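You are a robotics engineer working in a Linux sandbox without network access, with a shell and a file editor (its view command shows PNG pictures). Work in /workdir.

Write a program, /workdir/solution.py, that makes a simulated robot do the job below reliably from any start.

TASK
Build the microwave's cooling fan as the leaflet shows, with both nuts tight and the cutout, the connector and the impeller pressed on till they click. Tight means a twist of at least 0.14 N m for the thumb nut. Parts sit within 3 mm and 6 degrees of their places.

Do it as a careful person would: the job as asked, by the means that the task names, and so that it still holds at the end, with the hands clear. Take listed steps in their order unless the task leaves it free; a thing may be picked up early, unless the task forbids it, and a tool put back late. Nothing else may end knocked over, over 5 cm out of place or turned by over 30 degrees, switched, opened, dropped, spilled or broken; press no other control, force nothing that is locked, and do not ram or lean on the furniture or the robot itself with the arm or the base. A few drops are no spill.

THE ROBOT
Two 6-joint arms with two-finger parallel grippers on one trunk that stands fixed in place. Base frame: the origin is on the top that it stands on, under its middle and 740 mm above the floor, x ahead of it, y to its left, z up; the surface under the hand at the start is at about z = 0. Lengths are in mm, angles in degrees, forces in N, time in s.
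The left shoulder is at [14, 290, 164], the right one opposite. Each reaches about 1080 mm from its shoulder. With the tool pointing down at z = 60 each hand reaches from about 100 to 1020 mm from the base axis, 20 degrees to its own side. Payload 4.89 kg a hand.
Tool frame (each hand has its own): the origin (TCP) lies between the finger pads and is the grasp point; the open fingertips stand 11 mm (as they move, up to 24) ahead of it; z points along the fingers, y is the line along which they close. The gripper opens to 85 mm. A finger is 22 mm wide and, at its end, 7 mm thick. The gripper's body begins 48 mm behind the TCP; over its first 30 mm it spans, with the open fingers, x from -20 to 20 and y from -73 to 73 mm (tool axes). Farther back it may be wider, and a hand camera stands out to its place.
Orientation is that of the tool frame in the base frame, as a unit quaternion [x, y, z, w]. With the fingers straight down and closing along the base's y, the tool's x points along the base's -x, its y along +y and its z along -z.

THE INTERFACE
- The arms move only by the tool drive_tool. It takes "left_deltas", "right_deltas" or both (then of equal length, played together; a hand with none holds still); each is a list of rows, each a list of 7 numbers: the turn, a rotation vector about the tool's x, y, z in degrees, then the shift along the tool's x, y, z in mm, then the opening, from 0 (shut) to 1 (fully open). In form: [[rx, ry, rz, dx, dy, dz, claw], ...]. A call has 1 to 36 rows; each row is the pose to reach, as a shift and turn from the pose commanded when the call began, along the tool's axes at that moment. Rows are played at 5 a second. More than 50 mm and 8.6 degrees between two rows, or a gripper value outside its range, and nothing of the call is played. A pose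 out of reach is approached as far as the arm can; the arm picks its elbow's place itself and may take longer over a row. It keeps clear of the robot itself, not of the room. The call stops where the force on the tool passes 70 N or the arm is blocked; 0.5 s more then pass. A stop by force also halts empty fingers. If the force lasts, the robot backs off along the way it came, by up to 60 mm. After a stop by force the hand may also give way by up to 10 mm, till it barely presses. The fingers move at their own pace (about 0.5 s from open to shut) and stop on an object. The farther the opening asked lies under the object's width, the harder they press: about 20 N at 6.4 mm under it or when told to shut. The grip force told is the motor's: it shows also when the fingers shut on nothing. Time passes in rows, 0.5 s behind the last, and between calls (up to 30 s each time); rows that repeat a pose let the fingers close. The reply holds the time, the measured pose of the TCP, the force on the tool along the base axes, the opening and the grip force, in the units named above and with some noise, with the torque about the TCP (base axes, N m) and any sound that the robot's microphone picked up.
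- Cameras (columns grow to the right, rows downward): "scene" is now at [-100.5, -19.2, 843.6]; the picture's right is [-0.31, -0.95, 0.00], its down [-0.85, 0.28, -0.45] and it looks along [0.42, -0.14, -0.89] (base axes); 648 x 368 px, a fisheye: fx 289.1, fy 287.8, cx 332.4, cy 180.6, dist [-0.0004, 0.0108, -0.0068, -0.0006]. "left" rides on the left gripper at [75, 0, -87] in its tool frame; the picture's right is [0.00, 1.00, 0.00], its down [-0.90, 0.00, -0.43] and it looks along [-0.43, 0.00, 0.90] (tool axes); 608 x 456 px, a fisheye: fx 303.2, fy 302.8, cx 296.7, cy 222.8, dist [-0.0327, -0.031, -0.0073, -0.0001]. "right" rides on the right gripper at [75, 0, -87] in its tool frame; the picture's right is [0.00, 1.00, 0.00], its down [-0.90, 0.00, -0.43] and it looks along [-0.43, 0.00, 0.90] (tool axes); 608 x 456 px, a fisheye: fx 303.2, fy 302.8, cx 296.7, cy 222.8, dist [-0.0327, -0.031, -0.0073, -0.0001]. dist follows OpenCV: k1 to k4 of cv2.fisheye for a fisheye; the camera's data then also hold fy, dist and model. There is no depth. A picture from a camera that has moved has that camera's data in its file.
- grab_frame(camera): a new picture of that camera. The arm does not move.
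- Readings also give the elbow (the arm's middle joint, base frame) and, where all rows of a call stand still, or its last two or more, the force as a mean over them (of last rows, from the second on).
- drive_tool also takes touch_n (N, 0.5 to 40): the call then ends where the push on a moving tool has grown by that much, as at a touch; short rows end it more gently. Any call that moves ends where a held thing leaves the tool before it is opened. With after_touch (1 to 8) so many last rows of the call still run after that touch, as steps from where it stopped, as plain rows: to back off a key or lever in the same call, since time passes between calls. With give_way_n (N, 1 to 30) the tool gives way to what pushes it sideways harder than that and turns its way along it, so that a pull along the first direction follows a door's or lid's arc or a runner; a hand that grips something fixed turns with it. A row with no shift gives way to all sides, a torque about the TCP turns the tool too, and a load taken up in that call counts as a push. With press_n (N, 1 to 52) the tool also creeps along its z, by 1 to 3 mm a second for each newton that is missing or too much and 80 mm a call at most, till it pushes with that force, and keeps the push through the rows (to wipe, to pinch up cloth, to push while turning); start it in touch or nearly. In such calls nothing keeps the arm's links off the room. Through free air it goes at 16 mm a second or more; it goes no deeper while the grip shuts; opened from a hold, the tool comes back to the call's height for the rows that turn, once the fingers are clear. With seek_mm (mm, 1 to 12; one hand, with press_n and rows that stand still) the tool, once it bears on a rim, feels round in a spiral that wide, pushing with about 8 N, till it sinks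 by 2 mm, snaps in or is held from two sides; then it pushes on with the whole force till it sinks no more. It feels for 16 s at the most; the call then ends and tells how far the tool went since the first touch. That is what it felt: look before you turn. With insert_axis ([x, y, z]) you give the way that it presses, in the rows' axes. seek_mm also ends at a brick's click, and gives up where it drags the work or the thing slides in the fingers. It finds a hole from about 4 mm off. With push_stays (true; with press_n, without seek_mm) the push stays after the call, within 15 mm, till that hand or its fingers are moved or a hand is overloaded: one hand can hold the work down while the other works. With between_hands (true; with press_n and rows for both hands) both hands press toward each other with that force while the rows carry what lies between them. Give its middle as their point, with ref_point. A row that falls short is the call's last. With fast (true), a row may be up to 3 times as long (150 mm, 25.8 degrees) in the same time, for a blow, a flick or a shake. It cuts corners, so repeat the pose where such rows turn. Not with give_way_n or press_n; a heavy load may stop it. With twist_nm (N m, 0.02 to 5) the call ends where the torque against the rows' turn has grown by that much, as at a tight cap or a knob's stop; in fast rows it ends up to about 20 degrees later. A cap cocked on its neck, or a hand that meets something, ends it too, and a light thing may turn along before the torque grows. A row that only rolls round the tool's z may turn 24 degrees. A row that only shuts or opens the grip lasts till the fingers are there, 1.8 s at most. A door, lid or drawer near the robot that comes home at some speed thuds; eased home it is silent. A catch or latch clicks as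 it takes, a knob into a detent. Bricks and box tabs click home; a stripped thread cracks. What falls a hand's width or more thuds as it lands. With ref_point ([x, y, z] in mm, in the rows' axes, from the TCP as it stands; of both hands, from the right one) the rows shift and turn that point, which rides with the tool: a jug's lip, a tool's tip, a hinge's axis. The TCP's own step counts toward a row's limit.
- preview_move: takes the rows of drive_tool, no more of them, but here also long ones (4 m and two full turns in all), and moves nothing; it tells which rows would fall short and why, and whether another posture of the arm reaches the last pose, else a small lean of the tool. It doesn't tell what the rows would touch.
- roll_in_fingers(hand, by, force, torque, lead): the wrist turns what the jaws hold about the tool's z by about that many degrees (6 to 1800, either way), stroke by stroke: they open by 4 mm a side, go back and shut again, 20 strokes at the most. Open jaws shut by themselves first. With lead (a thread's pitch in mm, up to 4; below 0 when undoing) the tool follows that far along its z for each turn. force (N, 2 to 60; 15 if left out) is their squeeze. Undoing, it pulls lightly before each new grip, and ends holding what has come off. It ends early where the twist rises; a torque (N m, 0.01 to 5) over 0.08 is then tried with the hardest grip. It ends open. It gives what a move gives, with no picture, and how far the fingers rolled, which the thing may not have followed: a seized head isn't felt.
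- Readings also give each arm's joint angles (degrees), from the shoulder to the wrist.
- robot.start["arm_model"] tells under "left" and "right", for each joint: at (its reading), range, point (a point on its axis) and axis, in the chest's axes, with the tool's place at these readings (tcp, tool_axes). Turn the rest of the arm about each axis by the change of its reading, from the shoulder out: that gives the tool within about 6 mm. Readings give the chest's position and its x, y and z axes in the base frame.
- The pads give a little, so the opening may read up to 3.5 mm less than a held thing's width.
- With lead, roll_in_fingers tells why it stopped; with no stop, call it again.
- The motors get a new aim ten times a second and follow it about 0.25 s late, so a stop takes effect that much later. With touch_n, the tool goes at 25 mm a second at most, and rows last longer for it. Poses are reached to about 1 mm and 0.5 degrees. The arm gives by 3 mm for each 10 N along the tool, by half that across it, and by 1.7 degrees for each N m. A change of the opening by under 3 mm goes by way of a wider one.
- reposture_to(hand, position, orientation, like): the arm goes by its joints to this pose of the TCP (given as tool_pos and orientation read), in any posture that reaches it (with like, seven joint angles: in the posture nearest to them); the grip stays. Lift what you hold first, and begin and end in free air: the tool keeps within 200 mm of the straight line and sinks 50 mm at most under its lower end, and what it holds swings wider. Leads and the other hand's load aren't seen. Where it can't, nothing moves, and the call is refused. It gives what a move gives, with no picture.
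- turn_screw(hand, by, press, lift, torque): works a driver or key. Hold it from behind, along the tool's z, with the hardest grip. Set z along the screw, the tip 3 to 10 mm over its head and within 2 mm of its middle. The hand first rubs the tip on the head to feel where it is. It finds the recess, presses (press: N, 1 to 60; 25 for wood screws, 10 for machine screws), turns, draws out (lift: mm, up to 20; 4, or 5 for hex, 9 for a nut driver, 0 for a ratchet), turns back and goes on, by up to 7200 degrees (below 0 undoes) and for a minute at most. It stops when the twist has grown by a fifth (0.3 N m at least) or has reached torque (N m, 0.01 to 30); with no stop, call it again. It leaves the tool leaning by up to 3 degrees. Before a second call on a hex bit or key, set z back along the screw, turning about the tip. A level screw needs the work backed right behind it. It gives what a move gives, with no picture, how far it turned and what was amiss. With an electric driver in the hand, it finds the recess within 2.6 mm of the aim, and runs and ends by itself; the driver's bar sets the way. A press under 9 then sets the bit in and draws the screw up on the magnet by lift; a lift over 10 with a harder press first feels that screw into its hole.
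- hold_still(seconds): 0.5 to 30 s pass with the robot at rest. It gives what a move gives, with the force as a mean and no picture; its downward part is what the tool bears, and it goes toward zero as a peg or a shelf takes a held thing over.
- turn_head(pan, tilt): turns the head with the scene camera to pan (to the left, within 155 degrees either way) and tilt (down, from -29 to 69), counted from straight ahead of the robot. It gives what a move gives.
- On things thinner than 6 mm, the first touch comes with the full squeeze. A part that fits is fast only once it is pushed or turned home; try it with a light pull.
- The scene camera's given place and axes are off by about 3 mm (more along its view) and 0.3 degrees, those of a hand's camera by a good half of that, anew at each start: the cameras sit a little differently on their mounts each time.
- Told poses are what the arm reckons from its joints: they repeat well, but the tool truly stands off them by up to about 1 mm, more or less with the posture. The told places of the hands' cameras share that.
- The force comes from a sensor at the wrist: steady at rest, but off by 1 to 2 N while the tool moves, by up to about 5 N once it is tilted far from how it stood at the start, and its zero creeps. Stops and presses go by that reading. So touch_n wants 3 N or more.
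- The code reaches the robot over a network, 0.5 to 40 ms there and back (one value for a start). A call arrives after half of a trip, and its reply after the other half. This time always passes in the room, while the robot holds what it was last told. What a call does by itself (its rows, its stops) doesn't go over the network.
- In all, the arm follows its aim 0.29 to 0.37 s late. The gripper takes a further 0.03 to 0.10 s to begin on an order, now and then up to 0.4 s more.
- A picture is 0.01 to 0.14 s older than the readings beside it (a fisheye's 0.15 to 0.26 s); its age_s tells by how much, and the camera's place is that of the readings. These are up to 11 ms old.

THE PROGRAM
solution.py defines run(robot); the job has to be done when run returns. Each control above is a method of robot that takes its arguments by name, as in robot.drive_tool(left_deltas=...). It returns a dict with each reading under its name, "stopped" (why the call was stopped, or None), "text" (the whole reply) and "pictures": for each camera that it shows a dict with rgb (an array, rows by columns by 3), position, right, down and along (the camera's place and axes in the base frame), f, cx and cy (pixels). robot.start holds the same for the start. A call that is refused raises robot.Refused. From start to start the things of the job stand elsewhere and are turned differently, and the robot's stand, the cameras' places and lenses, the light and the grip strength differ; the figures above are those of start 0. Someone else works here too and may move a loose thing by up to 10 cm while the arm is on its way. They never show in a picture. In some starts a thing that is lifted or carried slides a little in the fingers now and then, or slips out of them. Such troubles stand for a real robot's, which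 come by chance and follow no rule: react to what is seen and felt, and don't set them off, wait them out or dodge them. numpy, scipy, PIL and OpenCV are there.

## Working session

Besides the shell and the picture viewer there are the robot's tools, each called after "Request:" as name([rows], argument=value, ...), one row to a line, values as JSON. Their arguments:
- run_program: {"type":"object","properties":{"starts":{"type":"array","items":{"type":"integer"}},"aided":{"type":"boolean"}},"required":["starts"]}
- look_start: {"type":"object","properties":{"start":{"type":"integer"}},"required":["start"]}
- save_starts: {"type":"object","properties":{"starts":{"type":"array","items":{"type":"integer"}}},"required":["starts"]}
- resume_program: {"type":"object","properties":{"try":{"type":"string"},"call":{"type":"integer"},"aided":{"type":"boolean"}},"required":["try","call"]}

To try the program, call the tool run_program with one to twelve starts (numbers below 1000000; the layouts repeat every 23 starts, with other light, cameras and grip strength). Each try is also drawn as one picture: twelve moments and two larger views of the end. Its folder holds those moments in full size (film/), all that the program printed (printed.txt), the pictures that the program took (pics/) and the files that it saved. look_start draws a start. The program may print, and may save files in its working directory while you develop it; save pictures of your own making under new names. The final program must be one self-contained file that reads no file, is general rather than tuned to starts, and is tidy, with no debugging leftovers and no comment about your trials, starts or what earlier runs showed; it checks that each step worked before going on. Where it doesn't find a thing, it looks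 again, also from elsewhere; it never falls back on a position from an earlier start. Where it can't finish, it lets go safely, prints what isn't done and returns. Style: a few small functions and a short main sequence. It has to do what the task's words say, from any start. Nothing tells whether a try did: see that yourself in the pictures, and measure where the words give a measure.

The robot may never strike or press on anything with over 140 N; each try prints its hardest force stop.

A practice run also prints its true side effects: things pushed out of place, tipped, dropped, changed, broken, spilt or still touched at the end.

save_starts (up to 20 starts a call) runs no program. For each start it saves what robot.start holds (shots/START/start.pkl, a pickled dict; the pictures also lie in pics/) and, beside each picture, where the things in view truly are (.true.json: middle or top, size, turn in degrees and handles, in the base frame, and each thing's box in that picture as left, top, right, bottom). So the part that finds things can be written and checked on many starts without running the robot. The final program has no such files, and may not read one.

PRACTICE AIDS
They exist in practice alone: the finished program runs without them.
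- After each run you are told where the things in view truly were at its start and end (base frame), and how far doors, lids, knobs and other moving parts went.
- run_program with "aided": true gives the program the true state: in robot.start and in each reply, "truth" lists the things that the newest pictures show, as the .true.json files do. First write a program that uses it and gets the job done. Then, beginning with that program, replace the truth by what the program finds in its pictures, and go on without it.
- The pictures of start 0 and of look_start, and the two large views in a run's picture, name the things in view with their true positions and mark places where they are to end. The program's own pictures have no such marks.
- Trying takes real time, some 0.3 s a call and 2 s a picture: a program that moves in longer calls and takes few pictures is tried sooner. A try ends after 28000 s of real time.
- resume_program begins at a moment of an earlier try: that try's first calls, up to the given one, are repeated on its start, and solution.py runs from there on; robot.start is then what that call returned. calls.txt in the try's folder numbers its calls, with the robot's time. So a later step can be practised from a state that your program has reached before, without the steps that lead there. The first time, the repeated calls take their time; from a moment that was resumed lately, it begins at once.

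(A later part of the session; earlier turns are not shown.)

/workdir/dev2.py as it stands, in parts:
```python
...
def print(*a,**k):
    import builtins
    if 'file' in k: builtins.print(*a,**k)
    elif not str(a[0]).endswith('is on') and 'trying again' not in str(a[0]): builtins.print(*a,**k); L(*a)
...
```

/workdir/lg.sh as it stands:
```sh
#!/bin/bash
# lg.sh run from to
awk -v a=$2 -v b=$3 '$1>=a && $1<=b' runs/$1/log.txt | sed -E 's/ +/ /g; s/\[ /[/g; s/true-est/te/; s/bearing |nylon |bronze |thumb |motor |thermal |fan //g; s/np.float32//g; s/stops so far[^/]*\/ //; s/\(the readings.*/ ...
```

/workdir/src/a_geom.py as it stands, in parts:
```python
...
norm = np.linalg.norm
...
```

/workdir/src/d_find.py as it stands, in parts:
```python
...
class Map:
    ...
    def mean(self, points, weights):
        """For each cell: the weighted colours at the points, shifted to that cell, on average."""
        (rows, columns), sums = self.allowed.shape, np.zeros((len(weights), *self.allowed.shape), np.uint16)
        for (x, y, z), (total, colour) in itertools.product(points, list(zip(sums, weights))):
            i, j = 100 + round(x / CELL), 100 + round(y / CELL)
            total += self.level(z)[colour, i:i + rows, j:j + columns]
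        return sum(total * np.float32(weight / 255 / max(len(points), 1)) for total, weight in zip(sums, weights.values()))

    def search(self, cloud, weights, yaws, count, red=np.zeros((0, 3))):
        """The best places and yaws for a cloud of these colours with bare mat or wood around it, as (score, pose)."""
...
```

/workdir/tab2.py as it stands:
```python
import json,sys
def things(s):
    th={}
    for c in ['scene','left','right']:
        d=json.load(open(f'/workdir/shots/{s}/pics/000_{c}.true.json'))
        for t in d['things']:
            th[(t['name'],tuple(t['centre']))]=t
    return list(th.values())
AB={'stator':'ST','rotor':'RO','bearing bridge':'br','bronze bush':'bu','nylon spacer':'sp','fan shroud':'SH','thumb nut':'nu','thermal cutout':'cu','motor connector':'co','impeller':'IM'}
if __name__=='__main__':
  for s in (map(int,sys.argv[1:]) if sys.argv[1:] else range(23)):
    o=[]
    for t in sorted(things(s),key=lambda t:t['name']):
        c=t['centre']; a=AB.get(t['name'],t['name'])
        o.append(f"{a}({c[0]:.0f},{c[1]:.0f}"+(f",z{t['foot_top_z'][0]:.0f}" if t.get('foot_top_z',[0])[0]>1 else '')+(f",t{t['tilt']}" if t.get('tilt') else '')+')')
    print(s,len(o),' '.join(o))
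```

```bash
cd /workdir && cat > e16.py <<'EOF'
import re,glob,numpy as np
r=[]
for f in glob.glob('runs/02[47]_*/log.txt'):
    for l in open(f):
        v=[np.array(x.split(),float) for x in re.findall(r'\[([-\d. ]+)\]',l)]
        if ' plan ' in l and v: pick=v[0]; nm=l.split()[5]; t=re.search(r' t([\d.]+)',l).group(1)
        elif ' seen ' in l: d=v[1]
        elif ' shut ' in l and nm not in('stator','shroud'): r.append((round(float((v[0]-pick-d)[2]),1),round(float(np.linalg.norm((v[0]-pick-d)[:2])),1),nm,t,f[5:-8],l.split()[0]))
z=np.array([x[0] for x in r]); print(len(z),z.mean(),z.std(),np.percentile([x[1] for x in r],[50,90,99])); print(sorted(r)[:4],sorted(r)[-8:])
EOF
python3 e16.py; sed -n '184,191p' runs/027_start11/calls.txt; ./lg.sh 027_start11 191 260 200 | grep -e seen -e plan -e near -e TROUB| head; python3 tab2.py 11 | cut -c1-400; grep ' bush' runs/027_start11/pv.txt | head -3
```

```text
330 0.1406060606060606 0.4928454142908418 [0.5 0.9 1.3]
[(-0.8, 0.3, 'nut', '0.0', '024_start4', '478'), (-0.8, 0.8, '19.3', '2.4', '027_start23', '182'), (-0.7, 0.3, 'nut', '15.0', '027_start33', '499'), (-0.7, 0.6, 'nut', '15.0', '027_start13', '448')] [(1.3, 0.8, '18.7', '6.1', '024_start2', '162'), (1.4, 0.4, 'bridge', '15.0', '024_start4', '86'), (1.7, 1.0, '25.6', '46.1', '027_start33', '332'), (1.7, 1.4, '25.4', '45.3', '027_start33', '262'), (1.8, 2.0, '44.1', '43.8', '027_start33', '286'), (1.9, 0.4, '25.2', '44.5', '027_start33', '191'), (2.3, 0.1, '55.0', '43.6', '027_start33', '215'), (3.5, 1.6, 'bush', '15.0', '027_start11', '188')]
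184 376.7 s hold_still
185 376.7 s grab_frame
186 377.7 s drive_tool
187 379.7 s drive_tool
188 380.9 s drive_tool
189 382.5 s drive_tool
190 383.8 s drive_tool
191 384.3 s preview_move
 191 384 plan 0s bush 18.3 left w 14 27 [136.2 295.2 33.1] y-60 t30.0 | [223. 154.7 33.1] y-60 t30.0
 197 392 seen [133.1 299.8 -0. ] y0 t0.0 d [-0.1 -0.7 -0. ] sh 0.87 0.78 te [-1.1 1.2 0.2] tilt 0
 207 404 plan 0s bush 21.1 left w 14 27 [220. 160. 30.8] y-75 t0.0 | [294.9 -120.7 53.8] y-75 t0.0
 214 412 seen [218.9 159.9 -0. ] y-30 t0.0 d [-1.1 -0.1 -0. ] sh 0.88 0.83 te [-0.9 1.1 0.2] tilt 0
 230 436 plan 1s spacer 5.2 right w 12 25 [409.1 -86.6 27.3] y75 t0.0 | [295. -90.7 55.3] y75 t0.0
 237 447 seen [409.2 -86.2 0. ] y-0 t0.0 d [0. 0.4 0. ] sh 0.91 0.92 te [-0.2 0.2 0.2] tilt 0
 252 464 plan 1s spacer 5.4 right w 12 25 [307.3 14. 27.3] y45 t0.0 | [294.8 -150.7 55.3] y75 t0.0
 259 475 seen [307. 13.7 0. ] y0 t0.0 d [-0.3 -0.4 0. ] sh 0.90 0.92 te [-0. 0.3 0.2] tilt 0
11 15 br(42,211) br(133,24) bu(222,319) SH(195,-549) IM(391,-99,t17) leaflet(638,-173) co(282,-248) motor lead(323,-258) motor rest(388,115) sp(307,14) sp(409,-86) sp(259,95) peg stand(325,-395) RO(241,242) ST(176,-31,t8)
1 l bush [224. 316.  33.] [ -4. 218. 267. -41.   0.  15.   0.] 
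1 l bush [136. 295.  33.] [-29. 232. 243. -31.   0.  30.   0.] 
1 l bush [220. 160.  31.] [-33. 275. 273. -42.  -0.  -0.  -0.] 
```

```bash
cd /workdir && ./lg.sh 027_start11 335 400 200 | grep -v -e PV | tail -22
```

```text
 339 607 lower [0.1 -0.5 -0.6]
 343 610 confirm True 0.65 [0.5 0.2] te [0.1 0.7 0.2] tilt 0
 343 610 ===== the upper right spacer
 345 616 plan 0s spacer 25.3 left w 12 25 [93.9 289.6 29.6] y-75 t30.0 | [296.4 -156.6 85.6] y-75 t30.0
 351 626 seen [92.5 295.1 0. ] y-0 t0.0 d [0.1 -0.4 0. ] sh 0.91 0.75 te [-0.5 0.9 0.2] tilt 0
 354 631 shut 11.2 [94.6 288.9 29.4] y-75 t29.9
 358 637 sight d [-0.1 1.1 -0. ] [-0. -0.3 0. ] sh 0.73 base [0.6 -0.5] te [-1.2 1.3 -0.1] tilt 1
 361 641 lower [0. 0.5 0.2]
 365 644 confirm True 0.78 [0.6 -0.3] te [0.2 0.7 0.2] tilt 0
 365 644 ===== the upper bridge
 367 651 plan 0s bridge 6.5 right w 25 38 [163.9 38.2 25.6] y165 t0.0 | [294.9 -120.7 93.6] y90 t0.0
 374 663 seen [163.6 37.9 -0. ] y75 t0.0 d [-0.3 -0.3 -0. ] sh 0.58 0.69 te [0.4 1.1 0. ] tilt 180 dyaw 0
 377 668 shut 24.8 [163.2 37.7 25.5] y164 t0.3
 381 674 sight d [0.9 0.7 0. ] [-0.1 -0. -0.1] sh 0.60 base [-0. 0.3] te [0.1 0.1 0.6] tilt 180 dyaw -0
 384 678 lower [0.2 -0. 12.8]
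 385 679 press 7 [0.1 -0.1 -6.3] [-0.4, -0.9, 0.6] None
 386 684 > the right went: [-1.3, -0.4, 0.1] / stopped in row 3 (right hand): sank
 386 684 press 7 [-1.2 -0.3 -7. ] [0.8, 0.0, 1.8] None
 390 687 confirm True 0.59 [-0.6 -0.3] te [0.2 0.7 -0. ] tilt 180 dyaw 0
 390 687 ===== the upper bush
 392 693 plan 0s bush 17.0 left w 14 27 [225.7 317.4 32.8] y-15 t15.0 | [296.3 -118.2 103.8] y60 t15.0
 399 703 seen [221.3 320.3 0. ] y-0 t0.0 d [-1.6 2.1 0. ] sh 0.79 0.83 te [-1.3 0.7 0.2] tilt 0
```

View /workdir/runs/027_start11/film.png

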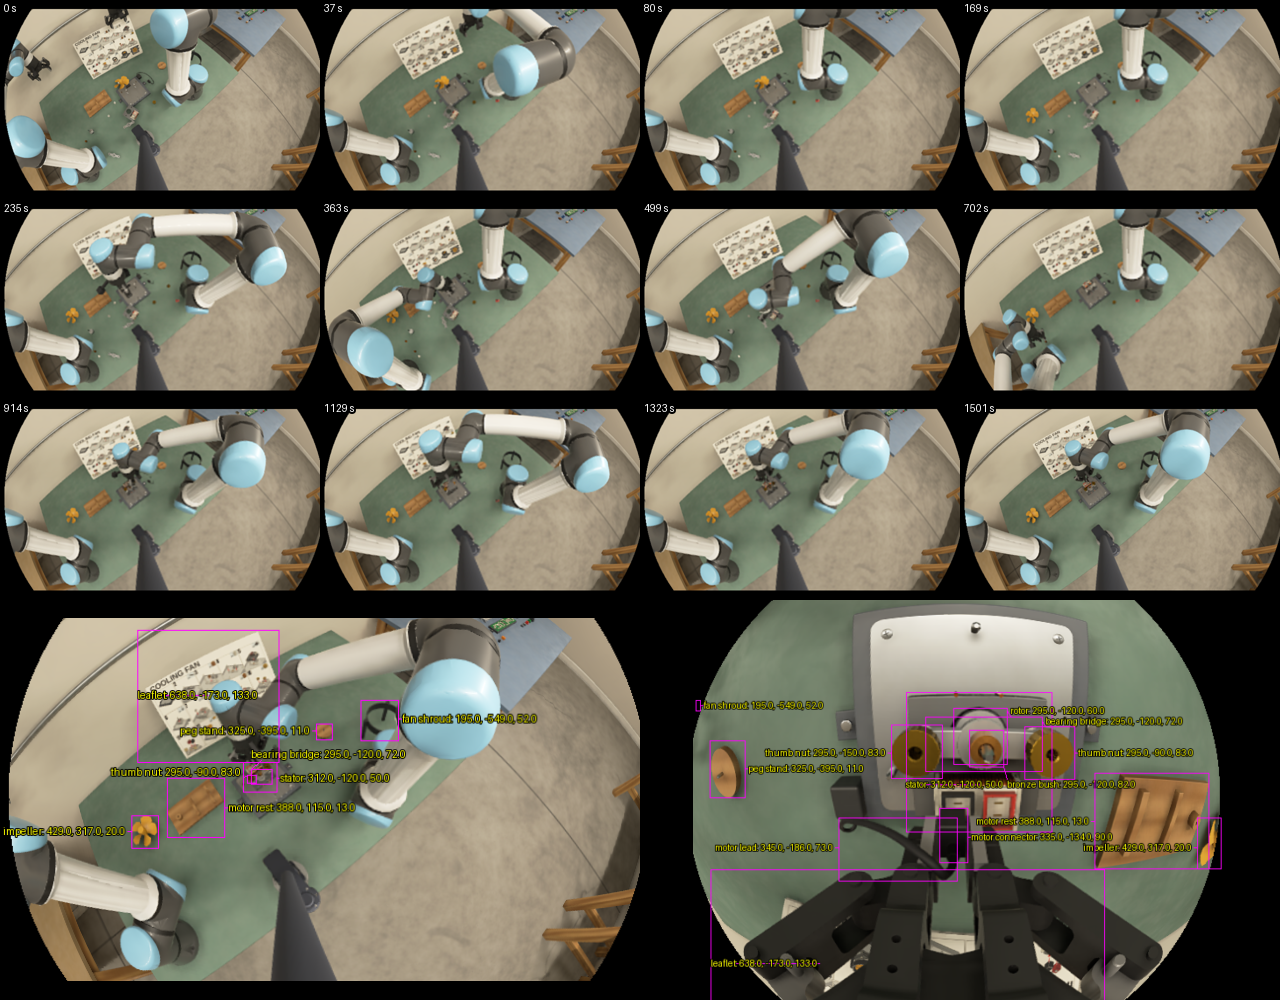

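```bash
cd /workdir; wc -l src/*.py; cat src/a_geom.py src/b_edges.py src/c_parts.py
```

```text
   56 src/a_geom.py
  232 src/b_edges.py
  109 src/c_parts.py
  208 src/d_find.py
  221 src/e_hand.py
   66 src/f_plan.py
  107 src/g_bench.py
  318 src/h_work.py
 1317 total
"""Builds the microwave's cooling fan with two arms, guided by the hand cameras and by touch."""
import collections
import contextlib
import functools
import itertools

import cv2
import numpy as np
from scipy import ndimage
from scipy.spatial import KDTree
from scipy.spatial.transform import Rotation

# ---------------------------------------------------------------- poses (4 x 4 matrices, mm and degrees)


def pose(at=(0, 0, 0), yaw=0.0, turn=None):
    """The pose at a point, turned about z by yaw, or by the rotation vector turn."""
    T = np.eye(4)
    T[:3, :3] = cv2.Rodrigues(np.radians((0, 0, yaw) if turn is None else turn))[0]
    T[:3, 3] = at
    return T


DOWN = pose(turn=(0, 180, 0))
inv = np.linalg.inv
norm = np.linalg.norm


def apply(T, points):
    return np.asarray(points, float) @ T[:3, :3].T + T[:3, 3]


def shifted(T, x=0.0, y=0.0, z=0.0):
    return pose((x, y, z)) @ T


def turn_of(T):
    return Rotation.from_matrix(T[:3, :3]).as_rotvec(degrees=True)


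def yaw_of(T):
    return np.degrees(np.arctan2(-T[0, 1], T[1, 1]))


def tilt_of(T):
    return np.degrees(np.arccos(np.clip(T[2, 2], -1, 1)))


def wrap(angle, period=360):
    return (angle + period / 2) % period - period / 2


def unit(angle):
    return np.stack([np.cos(np.radians(angle)), np.sin(np.radians(angle)), 0 * np.asarray(angle)], -1)


# ---------------------------------------------------------------- shapes and their fit to pictures


class Shape:
    """A thing made of upright tubes (x, y, inner radius, outer radius, z0, z1), boxes
    (x0, x1, y0, y1, z0, z1) and further lines, with points along its edges."""

    def __init__(self, tubes=(), boxes=(), lines=(), step=1.5, sheets=()):
        self.tubes, self.boxes, self.step = tubes, boxes, step
        lines = list(lines)
        for x, y, inner, outer, z0, z1 in tubes:
            lines += [circle(x, y, outer, z0), circle(x, y, outer, z1)] + [circle(x, y, inner, z1)] * bool(inner)
        for x0, x1, y0, y1, z0, z1 in boxes:
            lines += [oblong(x0, x1, y0, y1, z) for z in (z0, z1)]
            lines += [[(x, y, z0), (x, y, z1)] for x in (x0, x1) for y in (y0, y1)]
        self.points, self.tangents = self.sample(lines)
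        self.size = norm(np.ptp(self.points, axis=0))
        self.low, self.high = self.points.min(0), self.points.max(0)
        self.middle = np.r_[self.points[:, :2].mean(0), (self.low[2] + self.high[2]) / 2]
        grid = np.mgrid[tuple(slice(a + 0.1, b, 3) for a, b in zip(self.low, self.high))].reshape(3, -1).T
        self.cloud = np.vstack([self.points, *sheets, grid[self.holds(grid, 0) & ~self.holds(grid, -3)]])

    def sample(self, lines):
        points, tangents = [np.zeros((0, 3))], [np.zeros((0, 3))]
        for line in map(np.array, lines):
            run = np.r_[0, np.cumsum(norm(np.diff(line, axis=0), axis=1))]
            count = max(int(run[-1] / self.step + 0.37), 1)
            at = (np.arange(count) + 0.5) * run[-1] / count
            a, b = (np.stack([np.interp(at + d, run, c) for c in line.T], 1) for d in (-0.05, 0.05))
            points.append((a + b) / 2)
            tangents.append((b - a) * 10)
        return np.vstack(points), np.vstack(tangents)

    def holds(self, points, margin=-0.25):
        """Which points lie within the shape, grown by the margin."""
        x, y, z = np.moveaxis(points, -1, 0)
        hit = np.zeros(x.shape, bool)
        for cx, cy, inner, outer, z0, z1 in self.tubes:
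            r = np.hypot(x - cx, y - cy)
            hit |= (r < outer + margin) & (r > inner - margin - (inner == 0)) & (z > z0 - margin) & (z < z1 + margin)
        for x0, x1, y0, y1, z0, z1 in self.boxes:
            hit |= ((x > x0 - margin) & (x < x1 + margin) & (y > y0 - margin) & (y < y1 + margin)
                    & (z > z0 - margin) & (z < z1 + margin))
        return hit

    def hides(self, points, eye):
        """Which points the shape hides from the eye."""
        way = eye - points
        way /= norm(way, axis=1, keepdims=True)
        return self.holds(points[:, None] + way[:, None] * (np.linspace(0, 1, 48) ** 2 * self.size)[:, None]).any(1)

    def edges(self, eye):
        """Points and tangents of all edges, with the tubes' outlines as the eye sees them."""
        lines = []
        for x, y, _, r, z0, z1 in self.tubes:
            toward = np.degrees(np.arctan2(eye[1] - y, eye[0] - x))
            spread = np.degrees(np.arccos(min(r / (np.hypot(eye[0] - x, eye[1] - y) + 1e-6), 1)))
            lines += [[r * unit(toward + s) + (x, y, z) for z in (z0, z1)] for s in (spread, -spread)]
        points, tangents = self.sample(lines)
        return np.vstack([self.points, points]), np.vstack([self.tangents, tangents])


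def circle(x, y, r, z, start=0, end=360):
    return r * unit(np.linspace(start, end, 73)) + (x, y, z)


def oblong(x0, x1, y0, y1, z):
    return [(x0, y0, z), (x1, y0, z), (x1, y1, z), (x0, y1, z), (x0, y0, z)]


def fingertip(opening):
    """How far the fingertips stand ahead of the tool's origin."""
    return np.sqrt(57.15 ** 2 - (opening / 2 - 4.9) ** 2) - 32.8


def gripper_boxes(opening):
    """Boxes round the pads, the fingers, their links and the palm, in the tool frame."""
    y, tip = opening / 2, fingertip(opening)
    half = [(11, y, y + 7.5, tip - 38, tip), (11, y + 7, y + 14, tip - 45, tip - 18), (14, y, y + 32, tip - 58, tip - 33),
            (20, y / 2, y / 2 + 50, -62, tip - 50), (24, 0, 60, -80, -48)]
    return [(-x, x, *sorted((s * y0, s * y1)), z0, z1) for x, y0, y1, z0, z1 in half for s in (1, -1)]


def corners(box):
    return np.array([(x, y, z) for x in box[:2] for y in box[2:4] for z in box[4:]], float)


class View:
    """A fisheye picture with the camera's pose and a mask of the pixels that the gripper leaves free."""

    def __init__(self, picture, mount=np.eye(4), tool=None, opening=0):
        self.lens = {key: picture[key] for key in ("f", "fy", "cx", "cy", "dist")}
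        self.image = cv2.GaussianBlur(picture["rgb"].astype(np.float32), (0, 0), 0.6)
        axes = Rotation.from_matrix(np.stack([picture[key] for key in ("right", "down", "along")], 1))
        self.told = pose(picture["position"], turn=axes.as_rotvec(degrees=True))
        self.camera = self.told @ mount
        self.free = np.zeros(self.image.shape[:2], np.uint8)
        cv2.circle(self.free, (int(picture["cx"]), int(picture["cy"])), int(0.47 * self.free.shape[1]), 1, -1)
        self.free[:3] = self.free[-3:] = 0
        if tool is not None:
            self.free[-50:] = 0
            for box in gripper_boxes(opening):
                hull = cv2.convexHull(self.pixels(apply(tool, corners(box))).round().astype(np.int32))
                cv2.fillConvexPoly(self.free, hull, 0)

    def grain(self):
        """For each pixel: how clear an edge runs there, with the doubled angle of its normal."""
        slope = np.stack(np.gradient(self.image, axis=(1, 0)), -1)
        grain = doubled(slope).sum(2) / ((slope ** 2).sum((2, 3))[..., None] + 6 ** 2)
        return cv2.GaussianBlur(grain * self.free[..., None], (0, 0), 1.0)

    def bend(self, angle):
        return np.polyval([*self.lens["dist"][::-1], 1], angle ** 2)

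    def pixels(self, points):
        x, y, z = np.moveaxis(apply(inv(self.camera), points), -1, 0)
        r = np.hypot(x, y) + 1e-9
        angle = np.minimum(np.arctan2(r, z), 1.4)
        scale = angle * self.bend(angle) / r
        lens = self.lens
        return np.stack([lens["cx"] + lens["f"] * scale * x, lens["cy"] + lens["fy"] * scale * y], -1)

    def rays(self, pixels):
        lens = self.lens
        xy = (np.asarray(pixels, float) - (lens["cx"], lens["cy"])) / (lens["f"], lens["fy"])
        angle = r = norm(xy, axis=-1, keepdims=True) + 1e-9
        for _ in range(10):
            angle = r / self.bend(np.minimum(angle, 1.2))
        return np.concatenate([xy * np.sin(angle) / r, np.cos(angle)], -1) @ self.camera[:3, :3].T

    def sees(self, pixels):
        return read(self.free, pixels, cv2.INTER_NEAREST) > 0


def read(image, pixels, how=cv2.INTER_LINEAR):
    """The image's values at a list or a table of pixels."""
    table = pixels.astype(np.float32).reshape(len(pixels), -1, 2)
    return cv2.remap(image, table, None, how).reshape(pixels.shape[:-1] + image.shape[2:])


def doubled(ways):
    x, y = ways[..., 0], ways[..., 1]
    return np.stack([x * x - y * y, 2 * x * y], -1)


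def seek_edges(image, pixels, normals, reach):
    """For each pixel: how far along its normal the likeliest edge lies, and how clear that is (0 to 1)."""
    steps = np.arange(-reach - 1, reach + 1.01, 0.5)
    across = pixels[:, None] + steps[:, None] * normals[:, None]
    along = normals[:, None, ::-1] * (1, -1)
    profile = sum(read(image, across + d * along, cv2.INTER_CUBIC) for d in (-1, 0, 1)) / 3
    slope = norm(profile[:, 2:] - profile[:, :-2], axis=2)
    before, here, after, steps = slope[:, :-2], slope[:, 1:-1], slope[:, 2:], steps[2:-2]
    merit = ((here >= before) & (here > after)) * np.sqrt(here) * np.exp(-(steps / reach) ** 2)
    best = np.arange(len(pixels)), merit.argmax(1)
    a, b, c = before[best], here[best], after[best]
    found = merit[best] > 0
    offset = steps[best[1]] + 0.25 * (a - c) / np.minimum(a - 2 * b + c, -1e-6)
    return found * offset, found * b ** 2 / (b ** 2 + 8 ** 2)


def outline(shape, T, view, covers=()):
    """The shape's edge points that the view shows, their pixels, the pixels' slopes by the points, and the normals."""
    eye = view.camera[:3, 3]
    points, tangents = shape.edges(apply(inv(T), eye))
    shown = view.sees(view.pixels(apply(T, points)))
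    for cover, at in [(shape, T), *covers]:
        shown[shown] = ~cover.hides(apply(inv(at) @ T, points[shown]), apply(inv(at), eye))
    points, tangents = apply(T, points[shown]), tangents[shown] @ T[:3, :3].T
    pixels = view.pixels(points)
    slopes = np.stack([view.pixels(points + 0.01 * axis) - pixels for axis in np.eye(3)], 2) / 0.01
    along = np.einsum("nij,nj->ni", slopes, tangents)
    return points, pixels, slopes, along[:, ::-1] * (1, -1) / (norm(along, axis=1, keepdims=True) + 1e-9)


def scan(shape, poses, views, span, count=3, covers=()):
    """Shifts each of the poses about over the table, by up to the span; returns those that meet the most edges."""
    shifts = np.mgrid[-span:span + 1, -span:span + 1, :1].reshape(3, -1).T
    scores = np.zeros((len(poses), len(shifts)))
    for (k, T), view in itertools.product(enumerate(poses), views):
        _, pixels, slopes, normals = outline(shape, T, view, covers)
        if len(pixels):
            grain = read(view.grain, pixels[:, None] + shifts @ slopes.transpose(0, 2, 1))
            scores[k] += np.einsum("nsk,nk->s", grain, doubled(normals)) / max(len(pixels), 20)
    cube = scores.reshape(len(poses), 2 * span + 1, -1)
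    peaks = np.where(cube == ndimage.maximum_filter(cube, (1, 3, 3)), cube, -9).ravel().argsort()[::-1][:count]
    return [shifted(poses[peak // len(shifts)], *shifts[peak % len(shifts)]) for peak in peaks]


def edge_terms(shape, T, view, reach, covers):
    """Edge offsets in one view, their weights, and their slopes by a motion of the thing and of the camera."""
    points, pixels, slopes, normals = outline(shape, T, view, covers)
    if not len(points):
        return np.zeros(0), np.zeros(0), np.zeros((0, 12))
    offsets, weights = seek_edges(view.image, pixels, normals, reach)
    pull = np.einsum("ni,nij->nj", normals, slopes)

    def by_motion(frame):
        local = pull @ frame[:3, :3]
        return np.hstack([local, np.radians(np.cross(apply(inv(frame), points), local))])

    return offsets, weights, np.hstack([by_motion(T), -by_motion(view.camera)])


def fit(shape, T, views, spread, reaches=(6, 4, 3, 2, 1.5, 1.5), covers=(), pivot=np.eye(4)):
    """Moves the pose T till the shape's edges lie on those in the views; returns it with the share of edges met.
    The spread tells how far it may shift and turn in the frame T @ pivot. With six figures more, the views'
    cameras are corrected on their mount too."""
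    stiffness = 1 / np.r_[spread, np.zeros(12 - len(spread))].clip(1e-4) ** 2
    total, lever = np.zeros(12), np.eye(12)
    back = inv(pivot)[:3, :3]
    lever[:3, :3] = lever[3:6, 3:6] = back.T
    lever[:3, 3:6] = np.radians(np.cross(pivot[:3, 3], back).T)
    for reach in reaches:
        offsets, weights, slopes = map(np.concatenate, zip(*(edge_terms(shape, T, v, reach, covers) for v in views)))
        slopes, step = slopes @ lever, np.zeros(12)
        for _ in range(4):
            trust = weights / (1 + ((offsets - slopes @ step) / (0.3 * reach)) ** 2) ** 2
            step = np.linalg.solve(slopes.T @ (slopes * trust[:, None]) + np.diag(stiffness),
                                   slopes.T @ (trust * offsets) - stiffness * total)
        total += step
        T = T @ pivot @ pose(step[:3], turn=step[3:6]) @ inv(pivot)
        for view in views if len(spread) > 6 else ():
            view.camera = view.camera @ pose(step[6:9], turn=step[9:])
    return T, np.sum(weights * (abs(offsets) < 1)) / max(len(offsets), 20)


def share_met(shape, T, view):
    return fit(shape, T, [view], (0.5, 0.5, 0.5), (2, 1.5))[1]


# ---------------------------------------------------------------- the fan's parts, each with its origin under its axis

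PLATE_OUTLINE = np.vstack([circle(x, y, 8.2, 20, a, a + 90) for x, y, a in
                           ((57.8, 61.8, 0), (-69.8, 61.8, 90), (-69.8, -61.8, 180), (57.8, -61.8, 270))] + [[(66, 61.8, 20)]])
BASE = Shape(boxes=[(-86.8, 74.8, -84.6, 84.6, 0, 17.5), (34.4, 48.1, -15.8, 15.8, 20, 31)], lines=[PLATE_OUTLINE], step=3)
BRIDGE = Shape([(0, 0, 7.3, 12.5, 0, 8), (0, 30, 2.8, 8, 4, 8), (0, -30, 2.8, 8, 4, 8)],
               [(-7, 7, 10, 26.5, 4, 8), (-7, 7, -26.5, -10, 4, 8)])
BUSH = Shape([(0, 0, 2.6, 7, 0, 11.6)], step=1)
SPACER = Shape([(0, 0, 2.7, 6, 0, 11.6)], step=1)
STATOR = Shape(boxes=[(-22, 50, -38, 38, 0, 16), (25.3, 56.3, 22.4, 25, -8.5, 23.7), (25.3, 56.3, -25, -22.4, -8.5, 23.7),
                      (27, 54, -22.6, 22.6, -6, 23.7), (29.7, 52.5, 2.5, 20.5, 23.7, 28), (29.7, 52.5, -20.5, -2.5, 23.7, 28)],
               lines=[circle(0, 0, 15.7, 16), circle(0, 30, 2.85, 16), circle(0, -30, 2.85, 16),
                      oblong(31.8, 50.4, 4.6, 18.4, 28), oblong(31.8, 50.4, -18.4, -4.6, 28)], step=2)
ROTOR = Shape([(0, 0, 0, 2.5, 0, 76), (0, 0, 0, 14.4, 17, 33.2), (0, 0, 0, 7.3, 33.2, 43)])
NUT = Shape([(0, 0, 2.9, 10.5, 6.1, 15), (0, 0, 0, 5, 0, 6.1)], step=1)
CUTOUT = Shape(boxes=[(-9, 9, -6.5, 6.5, 0, 16.7)], step=1)
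CONNECTOR = Shape(boxes=[(-9, 9, -6.7, 6.7, 0, 17.2), (8.9, 15, -2, 2, 12, 15)], step=1)
BLADE = [r * unit(angle) + (0, 0, z) for r, angle, z in
         ((13, -28, 14.2), (46.5, -27.1, 14.3), (56.3, -13.6, 17.8), (56.3, 13.6, 24.8), (46.5, 27.1, 28.1), (13, 28, 28))]
IMPELLER = Shape([(0, 0, 0, 12.9, 12, 40), (0, 0, 0, 4.6, 0, 12)],
                 lines=[apply(pose(yaw=yaw), BLADE) for yaw in range(0, 360, 72)], step=2,
                 sheets=[np.linspace(*apply(pose(yaw=yaw), [a, b]), 12) for yaw in range(0, 360, 72) for k in (0, 1)
                         for a, b in np.linspace((BLADE[k], BLADE[5 - k]), (BLADE[k + 1], BLADE[4 - k]), 10 - 7 * k)])
LEGS = 66.6 * unit(np.array([180, 60, -60]))
SHROUD = Shape([(0, 0, 58.7, 61.5, 78, 104)] + [(x, y, 0, 6.5, 0, 104) for x, y, _ in LEGS], step=3)


FIXTURE = Shape([(0, y, 0, 2.5, 20, 83) for y in (30, -30)] + [(x, y, 0, 2.5, 20, 33) for x, y, _ in LEGS],
                [(-87, 75, -85, 85, 15, 20), (34, 48, -16, 16, 20, 31), (44, 75, -115, -85, 0, 21), (-13, 13, -107, 107, 4, 9)],
                [oblong(-87, 75, -85, 85, z) for z in (0, 5, 10)], step=3)
LEAFLET = Shape(lines=[[(s / 2, -218, s * 0.866), (s / 2, 218, s * 0.866)] for s in range(0, 310, 6)], step=6)
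LEAFLET_EDGE = Shape(lines=[[(40, -210, 69), (0, -210, 0), (0, 210, 0), (40, 210, 69)]], step=4)
POSTS = [Shape(lines=[circle(x, y, r, z) for z in range(0, 200, 5)], step=5)
         for x, y, r in ((60, 420, 76), (60, -420, 76), (0, 0, 55))]

THING, GREY, BLACK, GOLD, RED, WOOD = range(6)


def lying(shape, tilt=0, roll=0, z=0):
    """The shape rolled about its axis, tipped about y and laid on the height z."""
    T = pose(turn=(0, tilt, 0)) @ pose(yaw=roll)
    return shifted(T, z=z - apply(T, shape.points)[:, 2].min())


# A way to take a part: the point that the fingertips reach down to, the tool's yaw, the width between the pads,
# and a cost. A rough grip, which only serves to move the part, also has the width that the open fingers pass.
Grip = collections.namedtuple("Grip", "point yaw width cost rough", defaults=[0, 0])


class Kind:
    """A sort of part: how many there are, its shape, the turn after which it looks the same (0 if it is round),
    the weights of its colours, its grips, how far the tool may lean to fit it, the ways it may lie
    (tilt, roll, height), and its red spots."""

    def __init__(self, name, count, shape, period, colours, grips, lean, rests=((0, 0, 0),), red=()):
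        self.name, self.count, self.shape, self.period, self.colours = name, count, shape, period, colours
        self.grips, self.lean, self.red = grips, lean, np.reshape(red, (-1, 3))
        self.rests = [lying(shape, *rest) for rest in rests]
        self.spins = [pose(yaw=yaw) for yaw in range(0, 360, period or 15)]
        self.large, self.stride = shape.size > 90, min(600 / shape.size, 15)


def askew(point, yaw, width, off, span):
    return [Grip(point, yaw + turn, width, abs(turn) / 4, span) for turn in (off, -off)]


bridge = Kind("bearing bridge", 2, BRIDGE, 180, {GREY: 1, BLACK: 0.6},
              [Grip((0, 0, 1.8), 90, 25)]
              + [grip for off, span in ((22, 28), (45, 44), (66, 72)) for grip in askew((0, 0, 1.8), 90, 25, off, span)], 15)
bush = Kind("bronze bush", 2, BUSH, 0, {THING: 0.6, GOLD: 0.7, RED: -0.3}, [Grip((0, 0, 6.5), 0, 14)], 30)
spacer = Kind("nylon spacer", 4, SPACER, 0, {GREY: 1, GOLD: -1}, [Grip((0, 0, 3), 0, 12)], 45)
stator = Kind("stator", 1, STATOR, 360, {THING: 0.7, GOLD: -1, WOOD: -0.3},
              [Grip((18, 0, z), yaw, 76, z - 3) for yaw in (0, 180) for z in (3, 8)]
              + [Grip((17, 0, 7), yaw, 78.5, 10, 78.5) for yaw in (90, -90)], 0,
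              [(-10, 0, 0), (0, 0, 10)], [(x, y, 26) for x in (31, 41, 51) for y in (4, 19)])
rotor = Kind("rotor", 1, ROTOR, 0, {GREY: 1, BLACK: 0.5}, [Grip((0, 0, 35.5), 0, 14.6), Grip((0, 0, 46), 0, 5, 6)], 45,
             [(0, 0, 0), (0, 0, 10), (90, 0, 0)])
nut = Kind("thumb nut", 2, NUT, 0, {THING: 0.7, GOLD: 0.4, RED: -1, BLACK: -0.5, WOOD: -0.4}, [Grip((0, 0, 8.5), 0, 20)], 0)
connector = Kind("motor connector", 1, CONNECTOR, 360, {BLACK: 1.1, GREY: 0.8},
                 [grip for yaw in (0, 180) for grip in (Grip((0, 0, 7), yaw, 13), *askew((0, 0, 7), yaw, 13, 25, 20))], 15)
cutout = Kind("thermal cutout", 1, CUTOUT, 180, {THING: 0.4, RED: 1},
              [Grip((0, 0, 7), 90, 18), Grip((0, 0, 7), 0, 13, 5), *askew((0, 0, 7), 0, 13, 30, 21)], 15)
impeller = Kind("impeller", 1, IMPELLER, 72, {GOLD: 1}, [Grip((0, 0, 31), yaw, 26) for yaw in (0, 24, 48)], 15,
                [(0, 0, 0), (0, 0, 10)])
shroud = Kind("fan shroud", 1, SHROUD, 120, {BLACK: 1.2, GREY: 0.4},
              [Grip(60.1 * unit(angle) + (0, 0, 95.5), angle + yaw, 2.5, abs(angle) / 10)
               for angle in (0, 15, -15, 30, -30) for yaw in (90, -90)], 15, [(0, 0, 0), (78, 0, 0), (78, 60, 0)])
KINDS = [impeller, stator, shroud, bridge, rotor, cutout, nut, connector, bush, spacer]


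class Part:
    """One part: its pose, how surely it was seen, the width by which it is held, and grasps that failed on it."""

    def __init__(self, kind, T, score=0.0, width=0.0):
        self.kind, self.T, self.score, self.width = kind, T, score, width
        self.failed, self.moved = [], False

    @property
    def cloud(self):
        return apply(self.T, self.kind.shape.cloud)

    @property
    def middle(self):
        return apply(self.T, self.kind.shape.middle)

    def failures(self, tool):
        return sum(norm(turn_of(inv(T) @ tool)) < 20 for T in self.failed)
```

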